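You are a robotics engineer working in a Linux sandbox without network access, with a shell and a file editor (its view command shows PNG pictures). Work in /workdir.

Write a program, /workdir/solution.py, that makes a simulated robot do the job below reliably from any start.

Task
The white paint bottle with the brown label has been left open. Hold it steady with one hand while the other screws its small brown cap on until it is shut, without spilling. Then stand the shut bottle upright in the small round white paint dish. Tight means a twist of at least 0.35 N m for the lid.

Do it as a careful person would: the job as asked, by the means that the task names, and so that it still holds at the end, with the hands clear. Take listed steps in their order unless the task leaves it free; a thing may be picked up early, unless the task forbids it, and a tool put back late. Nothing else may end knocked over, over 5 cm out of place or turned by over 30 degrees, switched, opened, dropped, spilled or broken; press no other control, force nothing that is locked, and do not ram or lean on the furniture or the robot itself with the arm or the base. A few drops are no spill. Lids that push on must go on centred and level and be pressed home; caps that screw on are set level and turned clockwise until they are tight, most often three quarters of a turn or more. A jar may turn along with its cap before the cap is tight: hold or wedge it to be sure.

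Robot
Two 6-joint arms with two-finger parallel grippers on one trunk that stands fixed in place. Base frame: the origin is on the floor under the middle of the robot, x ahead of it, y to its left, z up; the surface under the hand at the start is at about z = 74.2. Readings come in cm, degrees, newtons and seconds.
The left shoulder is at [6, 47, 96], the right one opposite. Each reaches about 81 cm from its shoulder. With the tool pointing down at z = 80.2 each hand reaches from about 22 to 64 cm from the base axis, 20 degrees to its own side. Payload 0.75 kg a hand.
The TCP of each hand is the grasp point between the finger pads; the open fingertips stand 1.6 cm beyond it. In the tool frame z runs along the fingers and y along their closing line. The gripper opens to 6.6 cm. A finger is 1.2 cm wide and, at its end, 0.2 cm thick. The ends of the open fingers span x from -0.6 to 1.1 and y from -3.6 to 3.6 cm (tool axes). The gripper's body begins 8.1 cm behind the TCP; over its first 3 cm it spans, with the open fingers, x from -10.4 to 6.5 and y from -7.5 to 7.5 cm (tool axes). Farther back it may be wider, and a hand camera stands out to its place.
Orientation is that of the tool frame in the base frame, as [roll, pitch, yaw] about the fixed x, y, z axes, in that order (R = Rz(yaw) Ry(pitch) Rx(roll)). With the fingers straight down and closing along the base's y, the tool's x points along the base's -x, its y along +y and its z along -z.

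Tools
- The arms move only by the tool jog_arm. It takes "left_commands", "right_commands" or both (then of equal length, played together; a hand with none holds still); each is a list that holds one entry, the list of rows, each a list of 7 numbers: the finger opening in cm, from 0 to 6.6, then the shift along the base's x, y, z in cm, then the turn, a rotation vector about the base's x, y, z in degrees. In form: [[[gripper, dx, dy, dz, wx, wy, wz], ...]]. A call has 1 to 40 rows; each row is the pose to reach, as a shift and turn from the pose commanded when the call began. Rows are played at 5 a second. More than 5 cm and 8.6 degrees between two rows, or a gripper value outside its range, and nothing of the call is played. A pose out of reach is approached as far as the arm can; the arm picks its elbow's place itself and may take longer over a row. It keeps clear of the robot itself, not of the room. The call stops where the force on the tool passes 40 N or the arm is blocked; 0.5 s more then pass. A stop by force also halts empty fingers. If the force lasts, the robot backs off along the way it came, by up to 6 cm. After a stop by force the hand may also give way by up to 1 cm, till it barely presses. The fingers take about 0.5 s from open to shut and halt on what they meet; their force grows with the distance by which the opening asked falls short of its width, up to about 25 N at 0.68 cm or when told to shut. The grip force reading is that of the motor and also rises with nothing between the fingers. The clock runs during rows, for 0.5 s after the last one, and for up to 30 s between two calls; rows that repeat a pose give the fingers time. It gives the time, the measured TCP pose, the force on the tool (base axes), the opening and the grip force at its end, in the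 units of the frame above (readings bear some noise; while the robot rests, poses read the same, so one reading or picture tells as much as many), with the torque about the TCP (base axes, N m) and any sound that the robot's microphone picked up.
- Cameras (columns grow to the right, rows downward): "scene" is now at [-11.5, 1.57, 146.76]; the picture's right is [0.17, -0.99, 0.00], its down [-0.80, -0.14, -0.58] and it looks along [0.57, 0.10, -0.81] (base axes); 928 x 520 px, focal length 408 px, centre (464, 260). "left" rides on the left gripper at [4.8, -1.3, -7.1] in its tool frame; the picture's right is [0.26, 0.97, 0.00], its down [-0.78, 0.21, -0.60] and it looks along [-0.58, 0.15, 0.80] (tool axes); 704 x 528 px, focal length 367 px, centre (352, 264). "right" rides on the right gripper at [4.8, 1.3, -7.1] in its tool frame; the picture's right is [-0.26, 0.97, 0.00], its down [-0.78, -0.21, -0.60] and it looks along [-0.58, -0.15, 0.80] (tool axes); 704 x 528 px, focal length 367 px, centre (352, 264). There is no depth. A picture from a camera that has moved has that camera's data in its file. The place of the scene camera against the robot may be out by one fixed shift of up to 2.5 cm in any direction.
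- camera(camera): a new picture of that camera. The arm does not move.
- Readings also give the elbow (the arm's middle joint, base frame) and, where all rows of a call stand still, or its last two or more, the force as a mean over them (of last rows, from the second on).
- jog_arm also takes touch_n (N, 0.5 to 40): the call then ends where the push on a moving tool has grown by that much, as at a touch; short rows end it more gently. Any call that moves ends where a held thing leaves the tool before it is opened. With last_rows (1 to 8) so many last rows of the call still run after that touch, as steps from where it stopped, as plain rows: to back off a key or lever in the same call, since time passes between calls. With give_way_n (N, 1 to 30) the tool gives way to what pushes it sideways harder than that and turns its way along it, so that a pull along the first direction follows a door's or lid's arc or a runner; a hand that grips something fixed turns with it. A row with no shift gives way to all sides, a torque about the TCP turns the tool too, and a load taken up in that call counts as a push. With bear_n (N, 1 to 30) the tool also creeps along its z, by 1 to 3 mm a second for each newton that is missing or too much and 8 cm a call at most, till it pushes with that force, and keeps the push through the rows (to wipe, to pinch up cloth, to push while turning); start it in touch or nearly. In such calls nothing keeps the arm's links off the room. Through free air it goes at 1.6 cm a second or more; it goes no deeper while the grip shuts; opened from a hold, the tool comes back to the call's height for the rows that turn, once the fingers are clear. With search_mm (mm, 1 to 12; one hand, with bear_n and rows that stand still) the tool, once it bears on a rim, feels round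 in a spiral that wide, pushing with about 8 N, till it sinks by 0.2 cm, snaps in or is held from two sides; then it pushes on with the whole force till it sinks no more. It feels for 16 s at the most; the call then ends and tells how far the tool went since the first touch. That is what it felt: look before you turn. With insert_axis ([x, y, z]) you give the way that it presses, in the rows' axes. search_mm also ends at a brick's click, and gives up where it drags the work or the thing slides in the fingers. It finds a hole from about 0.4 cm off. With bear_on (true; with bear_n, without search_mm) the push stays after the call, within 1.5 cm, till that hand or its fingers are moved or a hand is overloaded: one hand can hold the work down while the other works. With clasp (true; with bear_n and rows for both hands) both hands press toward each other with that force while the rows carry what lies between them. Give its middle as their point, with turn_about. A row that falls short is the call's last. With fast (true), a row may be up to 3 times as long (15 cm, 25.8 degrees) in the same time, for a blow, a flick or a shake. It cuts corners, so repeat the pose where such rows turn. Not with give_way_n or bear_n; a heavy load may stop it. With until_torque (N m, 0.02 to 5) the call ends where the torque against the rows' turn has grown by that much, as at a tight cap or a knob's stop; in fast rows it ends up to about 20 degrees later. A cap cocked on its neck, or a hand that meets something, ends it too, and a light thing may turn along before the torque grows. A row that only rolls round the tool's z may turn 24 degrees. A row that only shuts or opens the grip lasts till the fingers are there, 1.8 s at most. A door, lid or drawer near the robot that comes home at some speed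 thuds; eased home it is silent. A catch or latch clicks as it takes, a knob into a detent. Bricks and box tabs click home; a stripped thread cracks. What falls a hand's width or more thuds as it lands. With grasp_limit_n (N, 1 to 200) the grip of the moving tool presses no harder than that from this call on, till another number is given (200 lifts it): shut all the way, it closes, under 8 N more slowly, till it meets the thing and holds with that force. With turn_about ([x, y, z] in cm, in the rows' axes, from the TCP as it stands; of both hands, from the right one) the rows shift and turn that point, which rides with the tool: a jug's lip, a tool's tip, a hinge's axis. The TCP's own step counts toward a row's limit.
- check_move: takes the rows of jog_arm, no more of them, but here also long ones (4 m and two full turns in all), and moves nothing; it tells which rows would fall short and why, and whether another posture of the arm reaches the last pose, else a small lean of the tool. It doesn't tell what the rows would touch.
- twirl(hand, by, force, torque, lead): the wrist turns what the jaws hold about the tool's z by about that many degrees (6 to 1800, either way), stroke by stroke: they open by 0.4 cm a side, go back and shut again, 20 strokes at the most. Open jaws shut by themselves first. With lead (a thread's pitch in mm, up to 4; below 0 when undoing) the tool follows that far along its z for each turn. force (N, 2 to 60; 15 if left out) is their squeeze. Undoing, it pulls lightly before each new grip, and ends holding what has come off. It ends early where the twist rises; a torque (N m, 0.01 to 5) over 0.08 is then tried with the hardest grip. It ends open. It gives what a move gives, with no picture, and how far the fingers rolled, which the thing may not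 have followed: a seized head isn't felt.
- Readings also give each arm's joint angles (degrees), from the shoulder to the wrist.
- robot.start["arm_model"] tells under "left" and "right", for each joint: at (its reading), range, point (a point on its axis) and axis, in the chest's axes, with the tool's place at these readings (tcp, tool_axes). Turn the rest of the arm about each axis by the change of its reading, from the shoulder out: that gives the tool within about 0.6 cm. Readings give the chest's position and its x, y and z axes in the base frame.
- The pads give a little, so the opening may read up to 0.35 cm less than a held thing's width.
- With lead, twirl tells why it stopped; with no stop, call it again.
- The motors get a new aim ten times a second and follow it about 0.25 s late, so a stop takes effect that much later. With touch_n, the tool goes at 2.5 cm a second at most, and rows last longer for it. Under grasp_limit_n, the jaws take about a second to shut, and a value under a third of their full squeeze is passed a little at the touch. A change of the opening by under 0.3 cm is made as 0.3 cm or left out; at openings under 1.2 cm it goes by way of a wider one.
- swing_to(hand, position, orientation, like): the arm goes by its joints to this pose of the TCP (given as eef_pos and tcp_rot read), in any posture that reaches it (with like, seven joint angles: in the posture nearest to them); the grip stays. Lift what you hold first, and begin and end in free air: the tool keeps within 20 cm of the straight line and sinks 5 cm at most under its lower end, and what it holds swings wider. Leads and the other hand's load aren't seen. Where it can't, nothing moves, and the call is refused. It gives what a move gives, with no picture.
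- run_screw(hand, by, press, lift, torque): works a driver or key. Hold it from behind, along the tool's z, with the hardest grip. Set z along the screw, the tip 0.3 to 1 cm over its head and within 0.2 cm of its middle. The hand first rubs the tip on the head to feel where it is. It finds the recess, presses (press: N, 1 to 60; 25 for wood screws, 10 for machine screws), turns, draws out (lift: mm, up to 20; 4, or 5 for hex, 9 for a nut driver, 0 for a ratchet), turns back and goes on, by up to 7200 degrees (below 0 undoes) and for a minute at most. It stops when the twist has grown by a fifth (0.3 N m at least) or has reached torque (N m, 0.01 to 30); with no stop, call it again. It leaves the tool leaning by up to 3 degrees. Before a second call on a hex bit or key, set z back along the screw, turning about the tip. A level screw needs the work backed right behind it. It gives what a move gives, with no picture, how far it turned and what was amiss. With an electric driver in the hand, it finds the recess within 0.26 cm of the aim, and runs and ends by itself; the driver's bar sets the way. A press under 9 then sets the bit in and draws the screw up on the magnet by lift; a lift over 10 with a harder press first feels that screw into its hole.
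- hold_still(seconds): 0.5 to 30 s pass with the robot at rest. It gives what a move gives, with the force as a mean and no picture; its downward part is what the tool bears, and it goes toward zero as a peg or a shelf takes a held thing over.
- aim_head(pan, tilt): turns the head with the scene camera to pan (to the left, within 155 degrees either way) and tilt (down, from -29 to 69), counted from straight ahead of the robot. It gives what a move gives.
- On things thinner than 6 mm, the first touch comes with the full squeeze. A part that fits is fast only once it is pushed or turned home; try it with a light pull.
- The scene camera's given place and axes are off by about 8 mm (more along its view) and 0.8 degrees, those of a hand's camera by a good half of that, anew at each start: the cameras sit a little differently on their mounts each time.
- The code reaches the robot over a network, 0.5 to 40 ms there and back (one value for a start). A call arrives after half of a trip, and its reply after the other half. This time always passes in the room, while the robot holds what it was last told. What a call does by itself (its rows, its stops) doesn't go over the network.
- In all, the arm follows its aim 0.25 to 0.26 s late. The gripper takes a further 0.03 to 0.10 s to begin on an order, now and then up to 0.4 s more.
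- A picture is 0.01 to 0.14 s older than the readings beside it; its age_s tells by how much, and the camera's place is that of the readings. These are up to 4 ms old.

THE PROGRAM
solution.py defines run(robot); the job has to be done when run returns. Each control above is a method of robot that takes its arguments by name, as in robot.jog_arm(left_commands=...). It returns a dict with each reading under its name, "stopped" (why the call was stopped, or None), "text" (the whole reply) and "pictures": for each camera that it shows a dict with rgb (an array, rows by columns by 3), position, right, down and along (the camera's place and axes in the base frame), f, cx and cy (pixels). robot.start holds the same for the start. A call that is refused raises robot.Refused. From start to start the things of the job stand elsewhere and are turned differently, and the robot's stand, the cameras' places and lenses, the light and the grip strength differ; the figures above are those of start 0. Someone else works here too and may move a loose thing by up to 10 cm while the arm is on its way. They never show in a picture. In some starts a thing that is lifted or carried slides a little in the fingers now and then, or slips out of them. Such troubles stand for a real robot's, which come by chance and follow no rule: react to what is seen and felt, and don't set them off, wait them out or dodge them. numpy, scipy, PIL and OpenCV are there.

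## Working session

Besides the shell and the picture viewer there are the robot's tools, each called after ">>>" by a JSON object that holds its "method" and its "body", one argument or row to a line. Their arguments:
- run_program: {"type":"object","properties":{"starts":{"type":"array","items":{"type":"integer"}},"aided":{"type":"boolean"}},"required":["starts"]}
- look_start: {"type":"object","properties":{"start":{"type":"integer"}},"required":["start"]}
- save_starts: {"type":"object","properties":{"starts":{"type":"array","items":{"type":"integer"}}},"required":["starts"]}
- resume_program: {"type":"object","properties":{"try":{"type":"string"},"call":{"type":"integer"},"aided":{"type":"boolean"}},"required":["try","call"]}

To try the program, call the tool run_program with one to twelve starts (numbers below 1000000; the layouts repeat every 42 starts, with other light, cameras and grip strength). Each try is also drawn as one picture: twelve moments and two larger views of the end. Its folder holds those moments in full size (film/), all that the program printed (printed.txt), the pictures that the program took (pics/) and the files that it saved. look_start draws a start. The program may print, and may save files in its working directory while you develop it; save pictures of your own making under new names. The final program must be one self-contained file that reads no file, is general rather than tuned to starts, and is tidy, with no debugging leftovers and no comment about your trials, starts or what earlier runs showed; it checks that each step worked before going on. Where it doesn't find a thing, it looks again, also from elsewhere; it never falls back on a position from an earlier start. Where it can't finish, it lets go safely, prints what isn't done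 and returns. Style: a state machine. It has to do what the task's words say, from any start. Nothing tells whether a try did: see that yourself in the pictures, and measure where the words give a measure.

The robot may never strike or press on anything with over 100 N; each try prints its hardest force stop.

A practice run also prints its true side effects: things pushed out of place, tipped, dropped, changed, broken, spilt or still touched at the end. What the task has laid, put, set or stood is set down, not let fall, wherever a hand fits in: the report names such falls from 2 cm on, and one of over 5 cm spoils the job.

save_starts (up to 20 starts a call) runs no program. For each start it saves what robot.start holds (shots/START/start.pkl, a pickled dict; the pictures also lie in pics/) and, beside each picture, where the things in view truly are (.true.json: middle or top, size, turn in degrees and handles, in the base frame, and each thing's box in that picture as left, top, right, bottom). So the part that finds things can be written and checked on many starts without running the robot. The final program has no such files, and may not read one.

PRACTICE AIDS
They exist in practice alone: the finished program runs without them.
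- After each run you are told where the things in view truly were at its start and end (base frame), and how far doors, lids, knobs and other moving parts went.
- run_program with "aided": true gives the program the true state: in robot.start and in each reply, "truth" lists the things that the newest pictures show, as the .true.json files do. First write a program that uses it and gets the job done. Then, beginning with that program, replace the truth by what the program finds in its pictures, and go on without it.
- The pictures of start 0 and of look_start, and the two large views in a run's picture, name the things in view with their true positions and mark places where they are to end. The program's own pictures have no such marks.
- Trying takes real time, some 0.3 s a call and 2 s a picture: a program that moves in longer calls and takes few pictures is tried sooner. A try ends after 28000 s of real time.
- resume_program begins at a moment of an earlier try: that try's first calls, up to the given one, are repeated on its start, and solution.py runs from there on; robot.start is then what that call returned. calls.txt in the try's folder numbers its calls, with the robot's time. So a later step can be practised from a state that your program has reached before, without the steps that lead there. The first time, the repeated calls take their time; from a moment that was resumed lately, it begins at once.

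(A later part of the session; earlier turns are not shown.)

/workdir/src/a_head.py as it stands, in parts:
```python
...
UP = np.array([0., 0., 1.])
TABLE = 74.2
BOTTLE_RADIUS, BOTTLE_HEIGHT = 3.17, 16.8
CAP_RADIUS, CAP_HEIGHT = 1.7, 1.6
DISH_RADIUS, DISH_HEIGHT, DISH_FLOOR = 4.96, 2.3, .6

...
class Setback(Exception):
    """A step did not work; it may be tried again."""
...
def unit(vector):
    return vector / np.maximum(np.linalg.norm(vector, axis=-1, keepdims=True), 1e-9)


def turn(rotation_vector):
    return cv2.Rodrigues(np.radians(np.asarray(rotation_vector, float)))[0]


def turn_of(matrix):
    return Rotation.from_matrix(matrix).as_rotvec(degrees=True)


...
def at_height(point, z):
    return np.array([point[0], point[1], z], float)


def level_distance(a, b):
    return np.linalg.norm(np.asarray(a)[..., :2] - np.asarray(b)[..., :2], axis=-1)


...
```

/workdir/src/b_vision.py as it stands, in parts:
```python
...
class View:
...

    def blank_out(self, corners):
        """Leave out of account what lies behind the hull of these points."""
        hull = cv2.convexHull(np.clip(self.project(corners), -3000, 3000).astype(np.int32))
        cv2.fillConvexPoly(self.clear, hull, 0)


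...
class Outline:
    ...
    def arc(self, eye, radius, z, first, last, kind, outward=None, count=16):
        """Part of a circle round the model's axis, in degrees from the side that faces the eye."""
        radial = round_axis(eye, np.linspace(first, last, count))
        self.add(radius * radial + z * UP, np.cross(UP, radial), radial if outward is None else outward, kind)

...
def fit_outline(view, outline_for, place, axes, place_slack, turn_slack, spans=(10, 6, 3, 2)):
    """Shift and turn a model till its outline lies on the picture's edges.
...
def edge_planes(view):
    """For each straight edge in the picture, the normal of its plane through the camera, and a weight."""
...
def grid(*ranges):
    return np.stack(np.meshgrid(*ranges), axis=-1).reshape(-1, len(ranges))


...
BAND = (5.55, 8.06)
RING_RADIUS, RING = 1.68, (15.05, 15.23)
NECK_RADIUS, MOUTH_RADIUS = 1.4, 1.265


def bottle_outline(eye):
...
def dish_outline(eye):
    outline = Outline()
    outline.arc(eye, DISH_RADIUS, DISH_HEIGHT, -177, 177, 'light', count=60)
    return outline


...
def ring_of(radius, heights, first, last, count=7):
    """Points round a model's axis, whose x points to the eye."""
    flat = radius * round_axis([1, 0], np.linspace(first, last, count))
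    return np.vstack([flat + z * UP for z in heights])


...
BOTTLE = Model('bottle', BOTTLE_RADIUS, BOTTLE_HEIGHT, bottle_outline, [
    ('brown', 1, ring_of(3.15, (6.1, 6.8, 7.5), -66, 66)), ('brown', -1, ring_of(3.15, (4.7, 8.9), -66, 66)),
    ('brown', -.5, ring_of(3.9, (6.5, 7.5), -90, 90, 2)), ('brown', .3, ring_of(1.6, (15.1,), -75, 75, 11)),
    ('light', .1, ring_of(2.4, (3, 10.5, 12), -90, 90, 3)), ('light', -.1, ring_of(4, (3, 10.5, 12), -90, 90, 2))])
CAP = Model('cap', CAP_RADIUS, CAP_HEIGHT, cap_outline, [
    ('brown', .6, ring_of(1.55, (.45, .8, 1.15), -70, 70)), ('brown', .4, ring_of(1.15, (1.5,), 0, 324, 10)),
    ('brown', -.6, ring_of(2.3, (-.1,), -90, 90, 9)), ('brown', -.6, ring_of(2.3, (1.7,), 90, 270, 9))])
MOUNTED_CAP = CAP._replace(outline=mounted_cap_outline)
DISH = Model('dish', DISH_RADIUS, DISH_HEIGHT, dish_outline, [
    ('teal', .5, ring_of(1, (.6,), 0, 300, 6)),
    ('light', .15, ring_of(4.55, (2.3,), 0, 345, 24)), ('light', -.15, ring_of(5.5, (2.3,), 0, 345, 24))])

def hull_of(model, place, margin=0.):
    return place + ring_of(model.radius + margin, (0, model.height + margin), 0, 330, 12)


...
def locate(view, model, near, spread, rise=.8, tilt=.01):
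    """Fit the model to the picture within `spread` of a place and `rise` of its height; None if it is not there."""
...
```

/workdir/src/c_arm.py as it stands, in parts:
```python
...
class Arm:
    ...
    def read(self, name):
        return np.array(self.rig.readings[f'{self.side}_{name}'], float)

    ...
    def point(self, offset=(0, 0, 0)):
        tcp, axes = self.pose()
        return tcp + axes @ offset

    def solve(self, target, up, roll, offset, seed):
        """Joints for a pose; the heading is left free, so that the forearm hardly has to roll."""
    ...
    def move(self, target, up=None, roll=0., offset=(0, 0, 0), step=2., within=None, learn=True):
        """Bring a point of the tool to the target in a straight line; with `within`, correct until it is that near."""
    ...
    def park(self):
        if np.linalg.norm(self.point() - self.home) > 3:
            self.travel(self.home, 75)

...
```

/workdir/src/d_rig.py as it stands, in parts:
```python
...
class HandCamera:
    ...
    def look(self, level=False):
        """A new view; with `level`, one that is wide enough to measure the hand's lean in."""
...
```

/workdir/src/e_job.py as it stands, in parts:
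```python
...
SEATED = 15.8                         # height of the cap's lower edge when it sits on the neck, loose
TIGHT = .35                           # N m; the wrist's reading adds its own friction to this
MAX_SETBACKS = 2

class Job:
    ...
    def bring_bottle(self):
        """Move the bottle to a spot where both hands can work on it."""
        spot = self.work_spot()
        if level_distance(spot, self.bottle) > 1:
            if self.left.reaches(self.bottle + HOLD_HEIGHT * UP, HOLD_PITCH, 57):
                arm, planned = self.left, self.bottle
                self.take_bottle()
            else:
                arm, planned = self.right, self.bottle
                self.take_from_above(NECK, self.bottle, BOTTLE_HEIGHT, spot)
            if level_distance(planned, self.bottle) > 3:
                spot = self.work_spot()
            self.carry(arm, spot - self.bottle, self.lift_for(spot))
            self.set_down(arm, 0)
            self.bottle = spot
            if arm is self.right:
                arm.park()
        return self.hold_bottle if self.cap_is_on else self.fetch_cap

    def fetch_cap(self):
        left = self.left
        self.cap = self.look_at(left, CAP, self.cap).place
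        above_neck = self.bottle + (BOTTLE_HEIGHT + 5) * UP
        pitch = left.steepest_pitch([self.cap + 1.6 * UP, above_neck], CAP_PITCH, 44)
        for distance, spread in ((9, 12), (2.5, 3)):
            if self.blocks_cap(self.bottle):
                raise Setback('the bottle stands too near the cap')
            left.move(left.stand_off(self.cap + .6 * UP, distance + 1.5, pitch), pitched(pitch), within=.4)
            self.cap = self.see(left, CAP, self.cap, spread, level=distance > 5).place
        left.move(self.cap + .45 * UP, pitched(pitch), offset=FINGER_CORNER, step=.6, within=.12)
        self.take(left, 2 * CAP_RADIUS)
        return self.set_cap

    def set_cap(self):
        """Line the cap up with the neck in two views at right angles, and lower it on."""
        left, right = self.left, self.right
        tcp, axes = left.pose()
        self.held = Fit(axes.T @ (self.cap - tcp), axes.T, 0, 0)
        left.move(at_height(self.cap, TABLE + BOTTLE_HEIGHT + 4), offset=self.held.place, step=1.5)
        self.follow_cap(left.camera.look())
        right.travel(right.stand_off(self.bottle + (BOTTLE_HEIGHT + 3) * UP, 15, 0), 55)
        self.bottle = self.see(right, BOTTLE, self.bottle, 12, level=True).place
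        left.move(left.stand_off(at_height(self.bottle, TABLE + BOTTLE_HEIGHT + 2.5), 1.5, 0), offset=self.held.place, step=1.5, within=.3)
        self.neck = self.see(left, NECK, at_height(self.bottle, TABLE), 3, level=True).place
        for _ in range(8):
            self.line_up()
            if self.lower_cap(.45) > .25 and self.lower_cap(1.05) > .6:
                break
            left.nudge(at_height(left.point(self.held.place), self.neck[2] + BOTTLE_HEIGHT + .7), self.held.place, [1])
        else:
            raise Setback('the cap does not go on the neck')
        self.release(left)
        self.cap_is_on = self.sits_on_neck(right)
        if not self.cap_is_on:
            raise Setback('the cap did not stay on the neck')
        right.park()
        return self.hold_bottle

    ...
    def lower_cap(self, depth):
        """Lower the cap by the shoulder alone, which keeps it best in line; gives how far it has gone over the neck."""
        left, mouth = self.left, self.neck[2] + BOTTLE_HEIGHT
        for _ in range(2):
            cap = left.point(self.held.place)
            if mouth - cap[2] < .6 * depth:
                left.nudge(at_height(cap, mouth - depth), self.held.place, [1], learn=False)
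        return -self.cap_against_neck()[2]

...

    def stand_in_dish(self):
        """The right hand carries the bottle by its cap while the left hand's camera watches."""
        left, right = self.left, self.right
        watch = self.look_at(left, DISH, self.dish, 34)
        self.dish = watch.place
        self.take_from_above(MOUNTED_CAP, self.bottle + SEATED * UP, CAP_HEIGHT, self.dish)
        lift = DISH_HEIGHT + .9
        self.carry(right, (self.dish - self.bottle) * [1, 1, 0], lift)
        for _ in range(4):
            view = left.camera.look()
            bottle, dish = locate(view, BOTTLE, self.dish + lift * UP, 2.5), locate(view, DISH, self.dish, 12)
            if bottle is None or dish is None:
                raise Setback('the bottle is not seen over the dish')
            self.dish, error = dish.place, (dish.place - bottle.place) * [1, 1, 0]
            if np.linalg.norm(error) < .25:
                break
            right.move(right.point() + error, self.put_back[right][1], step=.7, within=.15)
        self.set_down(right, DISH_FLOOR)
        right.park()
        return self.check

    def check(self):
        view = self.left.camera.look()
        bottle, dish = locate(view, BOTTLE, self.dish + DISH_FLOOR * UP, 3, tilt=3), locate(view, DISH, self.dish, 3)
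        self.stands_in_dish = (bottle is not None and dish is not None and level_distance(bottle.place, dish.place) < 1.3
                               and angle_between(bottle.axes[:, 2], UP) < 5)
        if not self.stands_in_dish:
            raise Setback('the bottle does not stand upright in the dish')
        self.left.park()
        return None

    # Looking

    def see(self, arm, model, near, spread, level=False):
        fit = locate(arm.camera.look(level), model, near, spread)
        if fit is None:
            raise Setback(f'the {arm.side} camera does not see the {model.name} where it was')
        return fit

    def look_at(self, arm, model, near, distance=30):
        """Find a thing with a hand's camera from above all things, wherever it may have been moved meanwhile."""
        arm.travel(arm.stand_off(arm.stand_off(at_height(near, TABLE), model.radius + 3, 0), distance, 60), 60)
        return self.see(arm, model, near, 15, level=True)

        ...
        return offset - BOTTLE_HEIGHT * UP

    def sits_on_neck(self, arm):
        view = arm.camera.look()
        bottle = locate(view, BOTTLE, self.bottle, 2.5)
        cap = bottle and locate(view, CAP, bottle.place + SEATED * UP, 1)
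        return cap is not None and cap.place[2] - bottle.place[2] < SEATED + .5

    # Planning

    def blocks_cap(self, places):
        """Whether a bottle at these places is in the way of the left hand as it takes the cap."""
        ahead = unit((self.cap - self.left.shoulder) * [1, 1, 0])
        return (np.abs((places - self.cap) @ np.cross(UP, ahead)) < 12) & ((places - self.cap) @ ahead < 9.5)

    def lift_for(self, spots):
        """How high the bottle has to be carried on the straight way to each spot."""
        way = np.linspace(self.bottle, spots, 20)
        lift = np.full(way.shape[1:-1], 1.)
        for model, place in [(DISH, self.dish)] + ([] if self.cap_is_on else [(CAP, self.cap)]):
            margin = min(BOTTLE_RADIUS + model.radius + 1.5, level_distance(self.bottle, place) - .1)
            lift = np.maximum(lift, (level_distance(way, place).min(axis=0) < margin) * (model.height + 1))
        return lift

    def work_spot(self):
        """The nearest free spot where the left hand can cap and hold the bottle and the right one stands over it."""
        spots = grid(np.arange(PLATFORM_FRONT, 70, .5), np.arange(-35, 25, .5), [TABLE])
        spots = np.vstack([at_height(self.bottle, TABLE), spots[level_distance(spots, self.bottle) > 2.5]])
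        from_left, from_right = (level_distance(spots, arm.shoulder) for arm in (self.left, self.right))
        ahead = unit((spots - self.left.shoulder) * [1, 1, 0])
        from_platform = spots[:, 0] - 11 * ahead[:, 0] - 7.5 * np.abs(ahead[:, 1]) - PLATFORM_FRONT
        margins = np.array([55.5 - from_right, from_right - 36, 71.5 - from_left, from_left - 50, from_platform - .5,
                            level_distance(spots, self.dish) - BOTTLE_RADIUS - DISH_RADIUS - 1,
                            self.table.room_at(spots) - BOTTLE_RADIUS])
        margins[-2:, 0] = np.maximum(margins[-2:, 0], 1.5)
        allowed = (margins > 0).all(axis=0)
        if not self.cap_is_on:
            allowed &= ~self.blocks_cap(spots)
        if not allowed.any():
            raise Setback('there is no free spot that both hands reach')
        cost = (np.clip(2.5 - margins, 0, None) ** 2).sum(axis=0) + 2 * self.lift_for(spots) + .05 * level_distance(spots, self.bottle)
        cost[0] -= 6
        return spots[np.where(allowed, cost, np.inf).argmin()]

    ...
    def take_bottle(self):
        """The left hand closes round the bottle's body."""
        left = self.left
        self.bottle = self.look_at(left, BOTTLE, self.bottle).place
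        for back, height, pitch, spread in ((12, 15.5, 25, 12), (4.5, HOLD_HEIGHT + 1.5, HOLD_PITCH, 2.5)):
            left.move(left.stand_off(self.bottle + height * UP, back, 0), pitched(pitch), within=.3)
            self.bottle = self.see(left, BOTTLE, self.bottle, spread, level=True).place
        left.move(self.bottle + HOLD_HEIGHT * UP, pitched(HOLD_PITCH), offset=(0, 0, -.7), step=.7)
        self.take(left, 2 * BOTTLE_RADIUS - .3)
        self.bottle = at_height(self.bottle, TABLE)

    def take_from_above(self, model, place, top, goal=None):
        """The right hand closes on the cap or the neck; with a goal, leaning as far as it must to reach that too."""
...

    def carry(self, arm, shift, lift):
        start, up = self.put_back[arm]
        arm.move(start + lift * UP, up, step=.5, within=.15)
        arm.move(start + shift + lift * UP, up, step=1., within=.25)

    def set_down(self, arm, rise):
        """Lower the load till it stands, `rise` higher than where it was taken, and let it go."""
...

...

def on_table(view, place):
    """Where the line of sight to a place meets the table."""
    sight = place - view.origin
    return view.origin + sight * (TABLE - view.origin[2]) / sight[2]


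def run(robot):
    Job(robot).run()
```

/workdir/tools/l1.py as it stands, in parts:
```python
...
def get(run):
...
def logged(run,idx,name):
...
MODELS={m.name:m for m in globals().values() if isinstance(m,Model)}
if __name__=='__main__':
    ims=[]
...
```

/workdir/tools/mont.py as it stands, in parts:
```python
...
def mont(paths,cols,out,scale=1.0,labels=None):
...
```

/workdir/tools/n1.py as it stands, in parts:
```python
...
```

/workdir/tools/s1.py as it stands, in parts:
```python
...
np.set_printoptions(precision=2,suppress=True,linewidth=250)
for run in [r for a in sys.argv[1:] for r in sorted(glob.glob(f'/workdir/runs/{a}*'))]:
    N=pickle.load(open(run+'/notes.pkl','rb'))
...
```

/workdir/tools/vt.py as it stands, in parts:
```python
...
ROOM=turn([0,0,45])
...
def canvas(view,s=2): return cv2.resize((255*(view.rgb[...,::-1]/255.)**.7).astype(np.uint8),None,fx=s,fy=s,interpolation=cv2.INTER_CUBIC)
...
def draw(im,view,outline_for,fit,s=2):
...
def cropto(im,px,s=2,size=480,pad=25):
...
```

```bash
cd /workdir && python3 - <<'EOF'
import re
def sub(f,a,b,n=1):
    s=open(f).read(); assert s.count(a)>=1,(f,a); assert n!=1 or s.count(a)==1,(f,a,s.count(a)); open(f,'w').write(s.replace(a,b))
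A,B,E='src/a_head.py','src/b_vision.py','src/e_job.py'
sub(A,"4.96, 2.3, .6","4.96, 2.3, .4")
sub(B,"NECK_RADIUS, MOUTH_RADIUS = 1.4, 1.265\n","NECK_RADIUS, MOUTH_RADIUS = 1.4, 1.265\nDISH_RIM = 2.05\n")
sub(B,"outline.arc(eye, DISH_RADIUS, DISH_HEIGHT, -177, 177, 'light', count=60)","outline.arc(eye, DISH_RADIUS, DISH_RIM, -178, 178, 'light', count=90)")
sub(B,"ring_of(4.55, (2.3,), 0, 345, 24)), ('light', -.15, ring_of(5.5, (2.3,), 0, 345, 24))","ring_of(4.55, (DISH_RIM,), 0, 345, 24)), ('light', -.15, ring_of(5.5, (DISH_RIM,), 0, 345, 24))")
sub(B,"""    def blank_out(self""","""    def slide_to(self, place, z, mark=0.):
        \"\"\"Slide a place to height z along the line of sight to a mark that lies this far above it.\"\"\"
        sight = place + mark * UP - self.origin
        return place + sight * (z - place[2]) / sight[2]

    def blank_out(self""")
sub(E,"""def on_table(view, place):
    \"\"\"Where the line of sight to a place meets the table.\"\"\"
    sight = place - view.origin
    return view.origin + sight * (TABLE - view.origin[2]) / sight[2]


""","")
s=open(E).read(); s=re.sub(r"on_table\((\w+), (\w+\.place)\)",r"\1.slide_to(\2, TABLE)",s); open(E,'w').write(s)
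sub(E,"if self.blocks_cap(self.bottle):","if self.blocks_cap(self.bottle, 0):")
sub(E,"~self.blocks_cap(spots)","~self.blocks_cap(spots, 1.5)")
sub(E,"def blocks_cap(self, places):","def blocks_cap(self, places, margin):")
sub(E,"np.cross(UP, ahead)) < 12) & ((places - self.cap) @ ahead < 9.5)","np.cross(UP, ahead)) < 11 + margin) & ((places - self.cap) @ ahead < 8.3 + margin)")
sub(E,"((12, 15.5, 25, 12),","((12, 14.5, 33, 12),")
sub(E,"self.carry(arm, spot - self.bottle, self.lift_for(spot))","self.carry(arm, spot, self.lift_for(spot))")
sub(E,"""    def carry(self, arm, shift, lift):
        start, up = self.put_back[arm]
        arm.move(start + lift * UP, up, step=.5, within=.15)
        arm.move(start + shift + lift * UP, up, step=1., within=.25)
""","""    def carry(self, arm, goal, lift):
        \"\"\"Raise the bottle this far off the table and move it over the goal.\"\"\"
        start, up = self.put_back[arm]
        arm.move(at_height(arm.point(), start[2] + lift), up, step=.5, within=.15)
        arm.move(at_height(start + goal - self.bottle, start[2] + lift), up, step=1., within=.25)
""")
s=open(E).read()
a=s.index("    def stand_in_dish(self):"); b=s.index("    # Looking")
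s=s[:a]+'''    def stand_in_dish(self):
        """The right hand carries the bottle by its cap while the left hand's camera watches."""
        left, right = self.left, self.right
        self.dish = self.look_at(left, DISH, self.dish, 34).place
        self.take_from_above(MOUNTED_CAP, self.bottle + SEATED * UP, CAP_HEIGHT, self.dish)
        start, up = self.put_back[right]
        self.dish = self.see(left, DISH, self.dish, 12).place
        way = level_distance(self.bottle, self.dish) - BOTTLE_RADIUS - DISH_RADIUS - 2
        if way > 2:
            self.carry(right, self.bottle + way * unit((self.dish - self.bottle) * [1, 1, 0]), LOW_LIFT)
        self.carry(right, self.dish, DISH_HEIGHT + LOW_LIFT)
        for _ in range(5):
            error = self.bottle_against_dish(left.camera.look(), self.bottle + right.point() - start)
            if np.linalg.norm(error) < .3:
                break
            right.move(at_height(right.point() - error, start[2] + DISH_HEIGHT + LOW_LIFT), up, step=.7, within=.15)
        else:
            raise Setback('the bottle does not come to hang over the dish')
        self.set_down(right, DISH_FLOOR)
        right.park()
        return self.check

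    def check(self):
        view = self.left.camera.look()
        self.bottle = at_height(self.dish, TABLE + DISH_FLOOR)
        self.stands_in_dish = np.linalg.norm(self.bottle_against_dish(view, self.bottle)) < 1.3 and self.sits_on_neck(view)
        if not self.stands_in_dish:
            raise Setback('the bottle does not stand upright in the dish')
        self.left.park()
        return None

'''+s[b:]
a=s.index("    def sits_on_neck(self"); b=s.index("    # Planning")
s=s[:a]+'''    def bottle_against_dish(self, view, near):
        """The level offset from the dish of the bottle, whose height is known better than its distance."""
        bottle = locate(view, BOTTLE, near, 3)
        if bottle is None:
            raise Setback('the bottle is not seen at the dish')
        beside = copy(view)
        beside.blank_out(hull_of(BOTTLE, bottle.place))
        dish = locate(beside, DISH, self.dish, 12)
        if dish is None:
            raise Setback('the dish is not seen')
        self.dish = dish.place
        return (view.slide_to(bottle.place, near[2], np.mean(BAND)) - view.slide_to(dish.place, TABLE, DISH_RIM))[:2] @ np.eye(2, 3)

    def sits_on_neck(self, view):
        """Whether the cap is seen low on the neck, straight above the label."""
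        bottle = locate(view, BOTTLE, self.bottle, 2.5)
        cap = bottle and locate(view, CAP, bottle.place + SEATED * UP, 1)
        return cap is not None and cap.place[2] - bottle.place[2] < SEATED + .5

'''+s[b:]
s=s.replace("self.sits_on_neck(right)","self.sits_on_neck(right.camera.look())")
s=s.replace("MAX_SETBACKS = 2","LOW_LIFT = 1.                         # how far the carried bottle clears what it passes over\nMAX_SETBACKS = 4")
s=s.replace("lift = np.full(way.shape[1:-1], 1.)","lift = np.full(way.shape[1:-1], LOW_LIFT)").replace("(model.height + 1))","(model.height + LOW_LIFT))")
s=s.replace("""        for _ in range(2):
            cap = left.point(self.held.place)
            if mouth - cap[2] < .6 * depth:
""","""        for attempt in range(2):
            cap = left.point(self.held.place)
            if attempt == 0 or mouth - cap[2] < .6 * depth:
""").replace("self.lower_cap(1.05) > .6","self.lower_cap(1.05) > .55")
open(E,'w').write(s)
EOF
grep -n "copy(" src/*.py
```

```text
src/e_job.py:279:        beside = copy(view)
```

```bash
cd /workdir/tools && python3 n1.py 020_start7 0 200 locate | grep -v "^.*twist" | tail -32 | cut -c1-150
```

```text
86   locate bottle [43.09 -8.96 74.16] tilt [-0. -0.] share 0.78 n 50 err [-0.21  0.14 -0.04]
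88   locate bottle NONE near [43.09 -8.96 74.16] 12 truth [43.3 -9.1 74.2]
== (88, 'let_go', 161.4)
== (92, 'survey', 174.8)
96   locate dish [ 26.93 -13.52  76.12] tilt [-0. -0.] share 1.00 n 60 err [-1.17  0.88  1.87]
99   locate dish [ 27.95 -13.98  74.09] tilt [-0. -0.] share 0.75 n 45 err [-0.15  0.42 -0.16]
101   locate dish [ 26.9  -13.58  76.16] tilt [-0. -0.] share 1.00 n 60 err [-1.2   0.82  1.91]
101   locate bottle [42.63 -8.68 75.57] tilt [ 0. -0.] share 0.72 n 46 err [-0.67  0.42  1.37]
101   locate cap [44.82 -8.96 88.99] tilt [-0.  0.] share 0.71 n 57 err [ 1.52  0.24 -1.01]
== (101, 'bring_bottle', 186.5)
== (101, 'work_spot', 186.5)
== (101, 'hold_bottle', 186.5)
104   locate bottle [43.07 -8.9  74.18] tilt [-0. -0.] share 0.81 n 52 err [-0.23  0.2  -0.02]
106   locate bottle [43.3  -9.09 73.71] tilt [-0.  0.] share 0.88 n 51 err [ 0.    0.01 -0.49]
108   locate bottle [43.41 -9.02 73.62] tilt [ 0. -0.] share 0.73 n 40 err [ 0.11  0.08 -0.58]
== (110, 'screw_cap', 205.7)
112   locate cap [43.36 -9.92 90.51] tilt [0. 0.] share 0.72 n 58 err [ 0.26 -0.72  0.41]
114   locate cap [43.5  -9.65 90.56] tilt [0. 0.] share 0.53 n 42 err [ 0.4  -0.45  0.46]
116   locate cap [43.49 -9.77 90.55] tilt [0. 0.] share 0.46 n 37 err [ 0.39 -0.57  0.45]
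== (145, 'stand_in_dish', 261.0)
148   locate dish [ 28.01 -13.76  74.56] tilt [-0. -0.] share 0.73 n 44 err [-0.09  0.64  0.31]
151   locate cap [ 43.63 -10.01  90.06] tilt [0. 0.] share 0.65 n 52 err [ 0.53 -0.41  0.26]
154   locate cap [ 43.48 -10.23  90.09] tilt [0. 0.] share 0.62 n 50 err [ 0.38 -0.63  0.29]
161   locate bottle [ 27.96 -13.52  77.55] tilt [-0. -0.] share 0.61 n 39 err [ 0.36 -0.52 -0.45]
161   locate dish [ 28.26 -14.2   74.03] tilt [-0. -0.] share 0.60 n 36 err [ 0.16  0.2  -0.22]
163   locate bottle [ 28.26 -14.6   77.48] tilt [-0. -0.] share 0.64 n 41 err [ 0.46 -0.7  -0.72]
163   locate dish [ 28.28 -14.26  73.96] tilt [-0. -0.] share 0.57 n 34 err [ 0.18  0.14 -0.29]
165   locate bottle [ 28.31 -14.11  77.94] tilt [-0. -0.] share 0.66 n 42 err [ 0.41 -0.61 -0.56]
165   locate dish [ 28.32 -14.33  73.87] tilt [-0. -0.] share 0.58 n 35 err [ 0.22  0.07 -0.38]
== (169, 'check', 311.7)
170   locate bottle [ 28.22 -13.83  74.79] tilt [-3.09 -1.2 ] share 0.70 n 45 err [ 0.22 -0.33  0.19]
170   locate dish [ 28.14 -13.94  74.26] tilt [-0. -0.] share 0.53 n 32 err [0.04 0.46 0.01]
```

```bash
cd /workdir && python3 - <<'EOF'
def sub(f,a,b):
    s=open(f).read(); assert s.count(a)==1,(f,a,s.count(a)); open(f,'w').write(s.replace(a,b))
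E='src/e_job.py'
sub(E,"""        beside = copy(view)
        beside.blank_out(hull_of(BOTTLE, bottle.place))
        dish = locate(beside, DISH, self.dish, 12)""","""        view.blank_out(hull_of(BOTTLE, bottle.place))
        dish = locate(view, DISH, self.dish, 12)""")
sub(E,"[:2] @ np.eye(2, 3)"," * [1, 1, 0]")
sub(E,"np.linalg.norm(self.bottle_against_dish(view, self.bottle)) < 1.3 and self.sits_on_neck(view)","self.sits_on_neck(view) and np.linalg.norm(self.bottle_against_dish(view, self.bottle)) < 1.3")
EOF
cd tools && cat > l2.py <<'EOF'
# zoomed redo of logged locates
from l1 import *
ims=[]
for a in sys.argv[1:]:
    run,idx,name,*alt=a.split(':'); v,n=logged(run,int(idx),name); m=globals()[alt[0]] if alt else MODELS[name] if name!='cap' else CAP
    fit=locate(v,m,n[5],n[6],*n[7],**n[8])
    if fit is None: fit=fit_outline(v,m.outline,n[5],np.eye(3),1,.01); print('NONE; direct')
    print(a,fit.place,'%.2f'%fit.share,fit.count)
    im=canvas(v,2); px=draw(im,v,m.outline,fit,2); ims.append(cropto(im,px,2,420))
mont(ims,min(len(ims),4),'/workdir/view/a.png',1,labels=sys.argv[1:])
EOF
python3 l2.py 020_start7:112:cap:MOUNTED_CAP 020_start7:114:cap:MOUNTED_CAP 020_start7:116:cap:MOUNTED_CAP 020_start7:154:cap:MOUNTED_CAP
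```

```text
020_start7:112:cap:MOUNTED_CAP [43.35 -9.93 90.53] 0.75 60
020_start7:114:cap:MOUNTED_CAP [43.5  -9.65 90.56] 0.53 42
020_start7:116:cap:MOUNTED_CAP [43.49 -9.77 90.55] 0.45 36
020_start7:154:cap:MOUNTED_CAP [ 43.47 -10.23  90.1 ] 0.59 47
```

View /workdir/view/a.png

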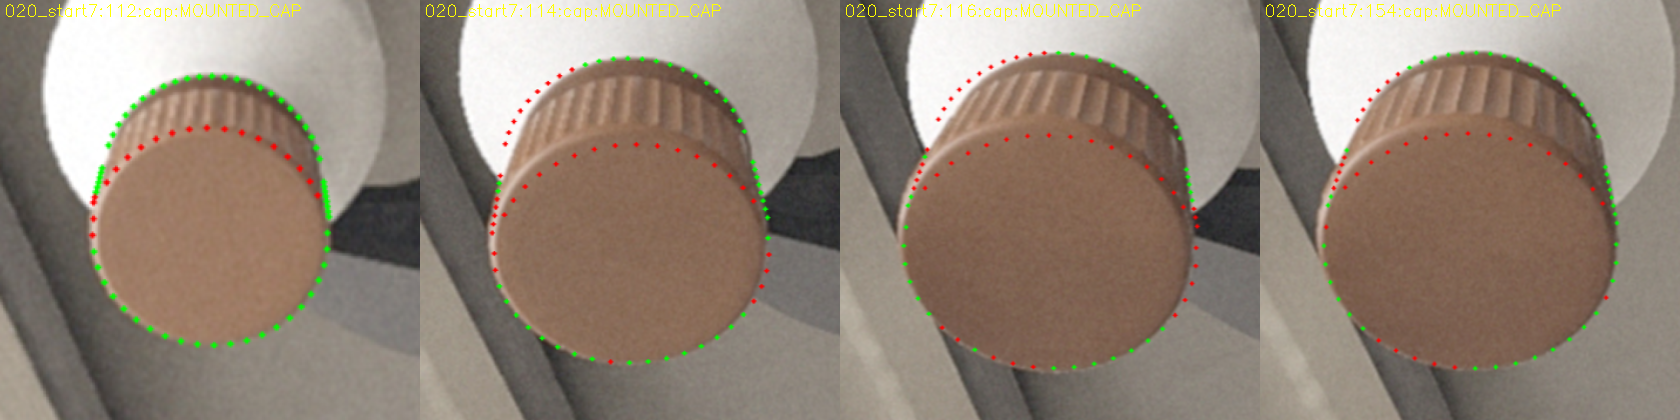

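```bash
cd /workdir/tools && for r in 020_start7 020_start0 020_start16 020_start19 020_start29; do echo $r; python3 n1.py $r 0 200 look | grep "right level" | cut -c1-90; done; cat > l3.py <<'EOF'
from l1 import *
for run in ['020_start7','020_start0','020_start16','020_start19','020_start29','019_start10','018_start1']:
    L,N=get(run)
    for n in N:
        if n[0]=='locate' and n[2]=='cap' and n[5][2]>88 and 'right' in L[n[1]][2]['pictures'] and n[3][2]<108 and n[9] is not None and np.linalg.norm(n[3][:2]-n[9][0][:2])<10:
            v,_=logged(run,n[1],'cap')
            f=locate(v,MOUNTED_CAP,n[5],n[6],tilt=4)
            print(run,n[1],'%.2f'%n[9][2],'->','%.2f'%f.share,turn_of(f.axes)[:2],f.place+1.0*f.axes[:,2]-n[9][0]-UP)
EOF
python3 l3.py
```

```text
020_start7
42 look right level skew [ 0.2  -2.25  2.26] mount [0.38 0.48 0.08] [-0.31  0.13  0.52] [0
112 look right level skew [-0.49 -2.33  2.04] mount [0.38 0.49 0.08] [-0.32  0.17  0.53] [
114 look right level skew [-2.52 -9.22 -3.68] mount [0.38 0.49 0.08] [-0.32  0.17  0.53] [
151 look right level skew [-1.38 -6.7  -1.66] mount [0.38 0.49 0.08] [-0.32  0.17  0.53] [
020_start0
41 look right level skew [-0.11 -3.02  2.53] mount [-0.53 -0.13 -0.17] [ 0.17 -0.25 -0.16]
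79 look right level skew [-0.28 -2.9   2.28] mount [-0.53 -0.13 -0.17] [ 0.17 -0.25 -0.16]
81 look right level skew [-0.38 -3.13  2.25] mount [-0.53 -0.13 -0.17] [ 0.17 -0.25 -0.16]
115 look right level skew [-0.36 -3.    2.36] mount [-0.53 -0.13 -0.17] [ 0.17 -0.25 -0.16
139 look right level skew [-0.39 -2.93  2.25] mount [-0.53 -0.13 -0.17] [ 0.17 -0.25 -0.16
144 look right level skew [-0.41 -2.92  2.35] mount [-0.53 -0.13 -0.17] [ 0.17 -0.25 -0.16
020_start16
41 look right level skew [ 0.06  3.7  -2.74] mount [-0.66  0.15  0.61] [-0.12  0.01  0.16]
119 look right level skew [ 1.69  3.63 -1.31] mount [-0.66  0.15  0.6 ] [-0.09  0.01  0.15
125 look right level skew [ 1.53  3.63 -1.38] mount [-0.66  0.15  0.6 ] [-0.09  0.01  0.15
160 look right level skew [ 1.64  3.78 -1.36] mount [-0.66  0.15  0.6 ] [-0.09  0.01  0.15
020_start19
43 look right level skew [-1.   -0.69  1.01] mount [-0.93  0.07  0.55] [-0.18 -0.02  0.3 ]
81 look right level skew [-0.42 -0.76  0.9 ] mount [-0.93  0.07  0.55] [-0.18 -0.02  0.3 ]
83 look right level skew [-0.54 -0.68  0.84] mount [-0.93  0.07  0.55] [-0.18 -0.02  0.3 ]
126 look right level skew [-0.41 -0.71  0.91] mount [-0.93  0.07  0.55] [-0.18 -0.02  0.3 
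157 look right level skew [-0.46 -0.6   0.91] mount [-0.93  0.07  0.55] [-0.18 -0.02  0.3 
162 look right level skew [-0.45 -0.73  0.83] mount [-0.93  0.07  0.55] [-0.18 -0.02  0.3 
020_start29
11 look right level skew [-2.62 -0.44  3.39] mount [-0.21  0.32  0.06] [-0.1  -0.03  0.25]
14 look right level skew [-2.6  -0.62  3.71] mount [-0.21  0.32  0.06] [-0.1  -0.03  0.25]
40 look right level skew [-0.45 -0.58  4.97] mount [-0.21  0.32  0.06] [-0.1  -0.03  0.25]
99 look right level skew [-2.57 -0.52  3.13] mount [-0.21  0.32  0.06] [-0.1  -0.03  0.25]
101 look right level skew [-2.62 -0.44  3.63] mount [-0.21  0.32  0.06] [-0.1  -0.03  0.25
134 look right level skew [-2.7  -0.59  3.58] mount [-0.21  0.32  0.06] [-0.1  -0.03  0.25
020_start7 112 0.72 -> 0.75 [0.03 2.5 ] [ 0.04  0.01 -0.03]
020_start7 114 0.53 -> 0.72 [ 6.79 -3.06] [-0.05 -0.06 -0.  ]
020_start7 116 0.46 -> 0.65 [ 4.64 -0.28] [ 0.02 -0.01 -0.06]
020_start7 151 0.65 -> 0.71 [ 4.04 -2.67] [-0.1  -0.09  0.18]
020_start7 154 0.62 -> 0.71 [ 4.53 -4.14] [-0.08 -0.07  0.04]
020_start0 79 0.76 -> 0.79 [-0.74 -0.33] [ 0.    0.01 -0.02]
020_start0 81 0.70 -> 0.78 [ 0.39 -1.45] [-0.03 -0.01  0.03]
020_start0 84 0.70 -> 0.80 [ 0.12 -0.9 ] [-0.01  0.   -0.01]
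020_start0 115 0.75 -> 0.80 [ 0.9  -1.68] [-0.03 -0.02  0.04]
020_start0 120 0.76 -> 0.81 [ 0.75 -1.6 ] [-0.03 -0.02  0.01]
020_start0 139 0.80 -> 0.75 [-2.11  0.94] [ 0.05  0.06 -0.14]
020_start0 144 0.78 -> 0.80 [ 1.02 -1.77] [-0.04 -0.03  0.04]
020_start0 147 0.75 -> 0.80 [ 0.72 -1.3 ] [-0.02 -0.01  0.01]
020_start16 119 0.75 -> 0.80 [ 1.68 -0.44] [-0.02 -0.02  0.02]
020_start16 125 0.66 -> 0.76 [ 1.45 -0.04] [-0.01 -0.01  0.03]
020_start16 130 0.62 -> 0.70 [ 0.99 -0.33] [-0.01 -0.01 -0.  ]
020_start16 160 0.72 -> 0.78 [ 1.35 -0.77] [-0.02 -0.02  0.02]
020_start16 163 0.66 -> 0.75 [ 0.61 -1.49] [-0.02 -0.01  0.01]
020_start19 81 0.78 -> 0.79 [-0.62 -0.48] [-0.01  0.01  0.01]
020_start19 83 0.71 -> 0.76 [ 0.19 -1.05] [-0.02 -0.    0.01]
020_start19 93 0.76 -> 0.80 [0.2  0.16] [ 0. -0. -0.]
020_start19 126 0.74 -> 0.78 [ 0.76 -1.19] [-0.02 -0.02  0.02]
020_start19 136 0.74 -> 0.80 [ 0.71 -1.21] [-0.02 -0.01  0.01]
020_start19 157 0.74 -> 0.75 [-2.46  1.42] [ 0.06  0.07 -0.21]
020_start19 162 0.71 -> 0.76 [ 0.48 -1.84] [-0.04 -0.02  0.04]
020_start19 170 0.75 -> 0.80 [ 0.39 -1.42] [-0.02 -0.01  0.01]
020_start29 99 0.75 -> 0.79 [-1.26 -0.55] [-0.01  0.01 -0.01]
020_start29 101 0.71 -> 0.78 [ 0.07 -1.47] [-0.03 -0.    0.01]
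020_start29 104 0.69 -> 0.74 [ 0.39 -0.03] [ 0. -0. -0.]
020_start29 134 0.74 -> 0.79 [ 0.74 -2.15] [-0.05 -0.02  0.05]
020_start29 138 0.74 -> 0.80 [ 0.86 -1.71] [-0.03 -0.02  0.01]
019_start10 95 0.59 -> 0.76 [-3.56  0.96] [ 0.18  0.23 -0.5 ]
019_start10 97 0.50 -> 0.80 [ 0.22 -2.02] [ 0.04  0.03 -0.07]
019_start10 100 0.53 -> 0.81 [ 0.05 -1.36] [-0.01  0.   -0.01]
019_start10 129 0.55 -> 0.79 [ 1.25 -1.63] [ 0.01  0.01 -0.04]
019_start10 131 0.59 -> 0.81 [ 1.05 -1.4 ] [ 0.03  0.04 -0.07]
018_start1 67 0.51 -> 0.75 [-1.1   0.03] [ 0.21  0.2  -0.43]
018_start1 69 0.51 -> 0.76 [ 0.21 -0.05] [ 0.01  0.01 -0.03]
018_start1 78 0.51 -> 0.71 [-0.15  0.31] [-0.01 -0.    0.01]
018_start1 107 0.54 -> 0.76 [ 1.26 -0.68] [ 0.05  0.04 -0.08]
018_start1 115 0.54 -> 0.71 [ 0.98 -0.73] [ 0.03  0.03 -0.05]
```

```bash
cd /workdir/tools && cat > r1.py <<'EOF'
# compare levelling estimators on logged looks
from l1 import *
def new_turn(view, room, guesses, slack, W=(.8,.8,.6,.6,.4,.4), P=.25):
    planes, weights = edge_planes(view)
    def misfit(correction):
        turned = planes @ turn(correction).T
        nearest = room.T[np.abs(turned @ room).argmin(axis=1)]
        return np.degrees((turned * nearest).sum(axis=1)), np.cross(turned, nearest)
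    def agreement(correction):
        return np.exp(-(misfit(correction)[0] / .7) ** 2) @ weights - .1 * np.sum((correction / slack) ** 2)
    correction, prior = max(guesses, key=agreement), np.eye(3) * (P / slack) ** 2
    for width in W:
        errors, slopes = misfit(correction)
        pull = slopes.T * weights ** 2 * np.exp(-.5 * (errors / width) ** 2)
        correction = correction - np.linalg.solve(pull @ slopes + prior, pull @ errors + prior @ correction)
    return correction, .25/np.sqrt(np.linalg.eigvalsh(pull@slopes+1e-6*np.eye(3)))[0], np.exp(-(misfit(correction)[0] / .7) ** 2) @ weights, weights.sum()
def looks(run):
    L,N=get(run); prev={}
    for n in N:
        if n[0]!='look': continue
        side=n[2]; pre=prev.get(side); 
        if not n[3]: continue
        prev[side]=n[4]
        loc=[m for m in N if m[0]=='locate' and m[1]==n[1]]
        if not loc: continue
        v,_=logged(run,n[1],loc[0][2])
        A=n[8][1]; first=pre is None
        Apre=A@turn(n[4]).T@turn(np.zeros(3) if first else pre)
        v.axes=Apre@A.T@v.axes
        yield n,v,first,Apre,(np.zeros(3) if first else pre)
if __name__=='__main__':
  for run in [r.split('/')[-1] for a in sys.argv[1:] for r in sorted(glob.glob(f'/workdir/runs/{a}*'))]:
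    for n,v,first,Apre,pre in looks(run):
        reach,slack=(7,4.) if first else (2,1.)
        c,sd,sup,tot=new_turn(v,ROOM,grid(*[np.arange(-reach,reach+1.)]*3),slack)
        sk=turn_of(turn(pre)@Apre.T@turn(c)@Apre)
        d=np.linalg.norm(sk-n[4])
        if d>.5 or sd>.5 or (not first and np.linalg.norm(n[4]-pre)>2): print(run,n[1],n[2],'pre',pre,'old',n[4],'new',sk,'sd %.2f sup %.0f/%.0f'%(sd,sup,tot))
EOF
python3 r1.py 018 019 020
```

```text
018_start7 7 right pre [0. 0. 0.] old [-0.58 -2.39  3.31] new [-1.16 -2.38  2.39] sd 0.12 sup 67/95
018_start7 12 left pre [0. 0. 0.] old [ 0.15 -0.8   0.15] new [-0.41 -0.8  -0.74] sd 0.10 sup 70/120
018_start7 14 left pre [ 0.15 -0.8   0.15] old [ 0.13 -0.9  -0.52] new [-0.9  -0.93 -0.95] sd 0.07 sup 82/137
018_start7 16 left pre [ 0.13 -0.9  -0.52] old [ 0.65 -1.14 -2.  ] new [-0.38 -1.17 -2.1 ] sd 0.06 sup 80/121
019_start0 14 left pre [-0.98  0.13  3.  ] old [1.52 0.01 3.03] new [ 1.37 -0.01  2.93] sd 0.06 sup 114/166
019_start0 29 left pre [2.19 0.11 2.15] old [-0.98 -0.04  3.01] new [-1.04 -0.03  2.97] sd 0.07 sup 89/127
019_start10 95 right pre [-1.41  0.79  0.47] old [-3.67  0.95 -2.16] new [-3.7   0.9  -1.94] sd 0.11 sup 51/108
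019_start29 7 right pre [0. 0. 0.] old [-1.92 -0.71  3.19] new [-2.23 -0.75  2.69] sd 0.10 sup 78/102
019_start7 7 right pre [0. 0. 0.] old [-0.25 -2.47  2.27] new [-0.76 -2.43  1.42] sd 0.12 sup 65/89
019_start7 12 left pre [0. 0. 0.] old [ 0.81 -1.08 -1.2 ] new [ 0.25 -1.06 -2.12] sd 0.09 sup 73/120
019_start7 14 left pre [ 0.81 -1.08 -1.2 ] old [ 0.8  -1.2  -1.67] new [-0.16 -1.17 -2.17] sd 0.07 sup 88/142
019_start7 16 left pre [ 0.8  -1.2  -1.67] old [ 0.62 -1.18 -2.06] new [-0.38 -1.15 -2.13] sd 0.06 sup 83/126
020_start0 14 left pre [-0.91  0.06  3.  ] old [ 1.52 -0.03  3.04] new [ 1.37 -0.08  2.96] sd 0.06 sup 109/159
020_start0 30 left pre [2.26 0.01 2.11] old [-0.86 -0.04  3.08] new [-0.96 -0.01  3.  ] sd 0.07 sup 86/128
020_start0 73 left pre [-0.77  0.08  3.19] old [1.43 0.04 3.11] new [1.27 0.04 3.05] sd 0.06 sup 124/175
020_start0 112 left pre [2.25 0.   2.42] old [-1.14 -0.1   2.86] new [-1.17 -0.03  2.73] sd 0.09 sup 63/121
020_start16 14 left pre [1.08 0.98 0.91] old [-1.94  1.05  0.96] new [-1.66  1.04  1.13] sd 0.07 sup 84/134
020_start16 30 left pre [-2.95  1.07  1.84] old [0.85 0.95 0.81] new [1.06 0.98 1.14] sd 0.08 sup 66/116
020_start16 43 left pre [0.22 1.05 0.75] old [0.89 0.75 1.11] new [1.24 1.05 1.43] sd 0.12 sup 57/125
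020_start16 74 left pre [0.93 0.91 0.86] old [-1.97  0.94  1.08] new [-1.73  0.94  1.2 ] sd 0.07 sup 97/161
020_start16 85 left pre [-1.97  0.94  1.08] old [0.99 1.51 0.79] new [1.13 1.42 1.1 ] sd 0.11 sup 53/101
020_start16 92 left pre [0.88 0.93 0.83] old [-1.96  0.98  1.06] new [-1.69  1.03  1.13] sd 0.07 sup 92/158
020_start16 111 left pre [-2.74  0.94  1.98] old [0.82 0.85 0.83] new [0.96 0.82 1.12] sd 0.11 sup 51/100
020_start16 113 left pre [0.82 0.85 0.83] old [-1.93  0.99  1.06] new [-1.62  1.01  1.2 ] sd 0.06 sup 101/167
020_start16 119 right pre [ 0.06  3.7  -2.74] old [ 1.69  3.63 -1.31] new [ 1.59  3.65 -0.88] sd 0.12 sup 43/88
020_start16 125 right pre [ 1.69  3.63 -1.31] old [ 1.53  3.63 -1.38] new [ 1.65  3.81 -0.84] sd 0.13 sup 41/87
020_start16 158 left pre [-2.81  1.17  1.86] old [1.13 0.84 1.14] new [1.36 1.02 1.5 ] sd 0.12 sup 44/111
020_start19 7 left pre [0. 0. 0.] old [ 0.03 -0.85  3.02] new [ 0.34 -0.87  3.56] sd 0.10 sup 69/122
020_start19 12 left pre [ 0.03 -0.85  3.02] old [ 0.05 -0.85  2.91] new [ 0.4  -0.83  3.48] sd 0.06 sup 81/124
020_start19 14 left pre [ 0.05 -0.85  2.91] old [-1.19 -0.83  3.08] new [-0.68 -0.84  3.36] sd 0.06 sup 93/137
020_start19 16 left pre [-1.19 -0.83  3.08] old [-1.71 -0.85  3.63] new [-1.08 -0.81  3.68] sd 0.07 sup 71/121
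020_start19 31 left pre [-1.71 -0.85  3.63] old [ 0.05 -0.84  2.9 ] new [ 0.35 -0.81  3.45] sd 0.07 sup 86/123
020_start19 43 right pre [0. 0. 0.] old [-1.   -0.69  1.01] new [-0.54 -0.59  1.65] sd 0.12 sup 55/88
020_start19 45 left pre [-0.07 -0.8   2.92] old [-0.01 -0.94  3.03] new [ 0.29 -0.88  3.56] sd 0.10 sup 56/104
020_start19 73 left pre [-0.01 -0.94  3.03] old [-0.1  -0.89  2.91] new [ 0.27 -0.92  3.47] sd 0.12 sup 58/114
020_start19 75 left pre [-0.1  -0.89  2.91] old [-1.47 -0.78  3.26] new [-0.92 -0.79  3.55] sd 0.06 sup 120/180
020_start19 77 left pre [-1.47 -0.78  3.26] old [-1.77 -0.85  3.85] new [-1.17 -0.83  3.91] sd 0.07 sup 106/170
020_start19 81 right pre [-1.   -0.69  1.01] old [-0.42 -0.76  0.9 ] new [-0.39 -0.86  1.54] sd 0.13 sup 50/102
020_start19 83 right pre [-0.42 -0.76  0.9 ] old [-0.54 -0.68  0.84] new [-0.51 -0.67  1.5 ] sd 0.13 sup 34/93
020_start19 121 left pre [-1.77 -0.85  3.85] old [ 0.23 -0.92  3.14] new [ 0.5  -0.79  3.7 ] sd 0.10 sup 46/109
020_start19 126 right pre [-0.54 -0.68  0.84] old [-0.41 -0.71  0.91] new [-0.4  -0.72  1.53] sd 0.12 sup 36/65
020_start19 151 left pre [ 0.23 -0.92  3.14] old [ 0.15 -0.89  3.13] new [ 0.43 -0.86  3.59] sd 0.12 sup 59/109
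020_start19 155 left pre [ 0.15 -0.89  3.13] old [ 0.11 -0.87  3.08] new [ 0.36 -0.88  3.58] sd 0.09 sup 77/130
020_start19 157 right pre [-0.41 -0.71  0.91] old [-0.46 -0.6   0.91] new [-0.42 -0.61  1.52] sd 0.14 sup 50/70
020_start19 162 right pre [-0.46 -0.6   0.91] old [-0.45 -0.73  0.83] new [-0.45 -0.78  1.44] sd 0.12 sup 46/74
020_start29 7 left pre [0. 0. 0.] old [ 1.46 -1.22 -0.38] new [ 1.25 -1.16 -0.88] sd 0.11 sup 52/109
020_start29 11 right pre [0. 0. 0.] old [-2.62 -0.44  3.39] new [-2.64 -0.51  2.73] sd 0.13 sup 45/67
020_start29 14 right pre [-2.62 -0.44  3.39] old [-2.6  -0.62  3.71] new [-2.27 -0.74  3.03] sd 0.19 sup 41/69
020_start29 28 left pre [ 1.46 -1.22 -0.38] old [ 1.68 -0.7   0.01] new [ 1.39 -0.71 -0.52] sd 0.08 sup 69/112
020_start29 30 left pre [ 1.68 -0.7   0.01] old [ 1.23 -0.62 -0.28] new [ 0.79 -0.52 -0.77] sd 0.15 sup 59/101
020_start29 40 right pre [-2.6  -0.62  3.71] old [-0.45 -0.58  4.97] new [-0.78 -0.58  4.47] sd 0.09 sup 60/101
020_start29 42 left pre [ 1.23 -0.62 -0.28] old [ 1.65 -1.02 -0.2 ] new [ 1.22 -1.   -0.69] sd 0.09 sup 89/149
020_start29 91 left pre [ 1.65 -1.02 -0.2 ] old [ 1.68 -0.79 -0.16] new [ 1.52 -0.63 -0.67] sd 0.12 sup 65/119
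020_start29 93 left pre [ 1.68 -0.79 -0.16] old [ 0.44 -0.95 -0.67] new [-0.16 -0.86 -0.95] sd 0.06 sup 107/161
020_start29 95 left pre [ 0.44 -0.95 -0.67] old [-0.11 -0.91 -0.69] new [-0.7  -0.93 -0.78] sd 0.07 sup 82/141
020_start29 99 right pre [-0.45 -0.58  4.97] old [-2.57 -0.52  3.13] new [-2.62 -0.48  2.53] sd 0.16 sup 43/96
020_start29 101 right pre [-2.57 -0.52  3.13] old [-2.62 -0.44  3.63] new [-2.63 -0.43  3.03] sd 0.14 sup 43/92
020_start29 132 left pre [-0.11 -0.91 -0.69] old [ 1.55 -1.17 -0.19] new [ 1.24 -1.13 -0.65] sd 0.10 sup 53/122
020_start29 134 right pre [-2.62 -0.44  3.63] old [-2.7  -0.59  3.58] new [-2.67 -0.69  2.93] sd 0.10 sup 43/61
020_start5 7 left pre [0. 0. 0.] old [ 0.29 -1.35 -0.74] new [ 0.55 -1.39 -0.27] sd 0.11 sup 60/121
020_start5 12 left pre [ 0.29 -1.35 -0.74] old [ 0.31 -1.35 -0.75] new [ 0.6  -1.33 -0.25] sd 0.07 sup 80/137
020_start5 14 left pre [ 0.31 -1.35 -0.75] old [-2.03 -1.27 -0.59] new [-1.51 -1.28 -0.36] sd 0.05 sup 100/153
020_start5 16 left pre [-2.03 -1.27 -0.59] old [-2.74 -1.34  0.14] new [-2.19 -1.36  0.21] sd 0.05 sup 99/147
020_start5 30 left pre [-2.74 -1.34  0.14] old [ 0.28 -1.42 -0.84] new [ 0.54 -1.4  -0.37] sd 0.10 sup 72/124
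020_start5 38 left pre [ 0.28 -1.42 -0.84] old [ 0.25 -1.32 -0.85] new [ 0.49 -1.4  -0.32] sd 0.10 sup 57/110
020_start5 43 left pre [ 0.25 -1.32 -0.85] old [ 0.42 -1.37 -0.7 ] new [ 0.62 -1.29 -0.25] sd 0.11 sup 66/134
020_start5 45 left pre [ 0.42 -1.37 -0.7 ] old [-2.1  -1.23 -0.53] new [-1.66 -1.24 -0.3 ] sd 0.06 sup 113/177
020_start5 47 left pre [-2.1  -1.23 -0.53] old [-2.77 -1.15  0.32] new [-2.22 -1.07  0.35] sd 0.10 sup 98/157
020_start5 62 left pre [-2.77 -1.15  0.32] old [ 0.36 -1.29 -0.78] new [ 0.64 -1.19 -0.29] sd 0.10 sup 68/124
020_start7 7 left pre [0. 0. 0.] old [ 0.65 -1.58 -1.22] new [ 0.29 -1.48 -1.92] sd 0.13 sup 51/112
020_start7 12 left pre [ 0.65 -1.58 -1.22] old [ 0.7  -1.16 -1.15] new [ 0.2  -1.19 -2.  ] sd 0.10 sup 66/110
020_start7 14 left pre [ 0.7  -1.16 -1.15] old [ 0.75 -1.21 -1.75] new [-0.24 -1.21 -2.3 ] sd 0.07 sup 88/137
020_start7 16 left pre [ 0.75 -1.21 -1.75] old [ 0.69 -1.16 -1.99] new [-0.33 -1.15 -2.08] sd 0.06 sup 87/132
020_start7 31 left pre [ 0.69 -1.16 -1.99] old [ 0.76 -1.17 -1.15] new [ 0.27 -1.11 -2.01] sd 0.07 sup 72/119
020_start7 33 left pre [ 0.76 -1.17 -1.15] old [ 0.69 -1.15 -1.25] new [ 0.14 -1.16 -2.02] sd 0.20 sup 54/88
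020_start7 42 right pre [0. 0. 0.] old [ 0.2  -2.25  2.26] new [-0.41 -2.23  1.44] sd 0.08 sup 70/104
020_start7 44 left pre [ 0.69 -1.15 -1.25] old [ 0.86 -1.36 -1.17] new [ 0.3  -1.38 -2.01] sd 0.17 sup 64/127
020_start7 86 left pre [ 0.86 -1.36 -1.17] old [ 0.75 -1.35 -1.18] new [ 0.21 -1.34 -2.13] sd 0.09 sup 68/120
020_start7 88 left pre [ 0.75 -1.35 -1.18] old [ 0.61 -1.35 -1.79] new [-0.34 -1.33 -2.26] sd 0.06 sup 110/173
020_start7 99 left pre [ 0.61 -1.35 -1.79] old [ 0.91 -1.34 -1.15] new [ 0.19 -1.39 -2.11] sd 0.11 sup 59/116
020_start7 104 left pre [ 0.91 -1.34 -1.15] old [ 0.72 -1.31 -1.2 ] new [ 0.29 -1.24 -1.9 ] sd 0.09 sup 67/116
020_start7 106 left pre [ 0.72 -1.31 -1.2 ] old [ 0.64 -1.42 -1.68] new [-0.25 -1.37 -2.12] sd 0.06 sup 108/172
020_start7 108 left pre [ 0.64 -1.42 -1.68] old [ 0.66 -1.24 -2.  ] new [-0.41 -1.21 -2.18] sd 0.10 sup 69/123
020_start7 112 right pre [ 0.2  -2.25  2.26] old [-0.49 -2.33  2.04] new [-0.47 -2.25  1.07] sd 0.16 sup 35/104
020_start7 114 right pre [-0.49 -2.33  2.04] old [-2.52 -9.22 -3.68] new [-0.54 -2.25  1.14] sd 0.18 sup 33/86
020_start7 148 left pre [ 0.66 -1.24 -2.  ] old [ 0.64 -1.73 -1.46] new [ 0.25 -1.55 -2.16] sd 0.11 sup 48/110
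020_start7 151 right pre [-2.52 -9.22 -3.68] old [-1.38 -6.7  -1.66] new [-1.54 -2.29  0.89] sd 0.23 sup 29/48
```

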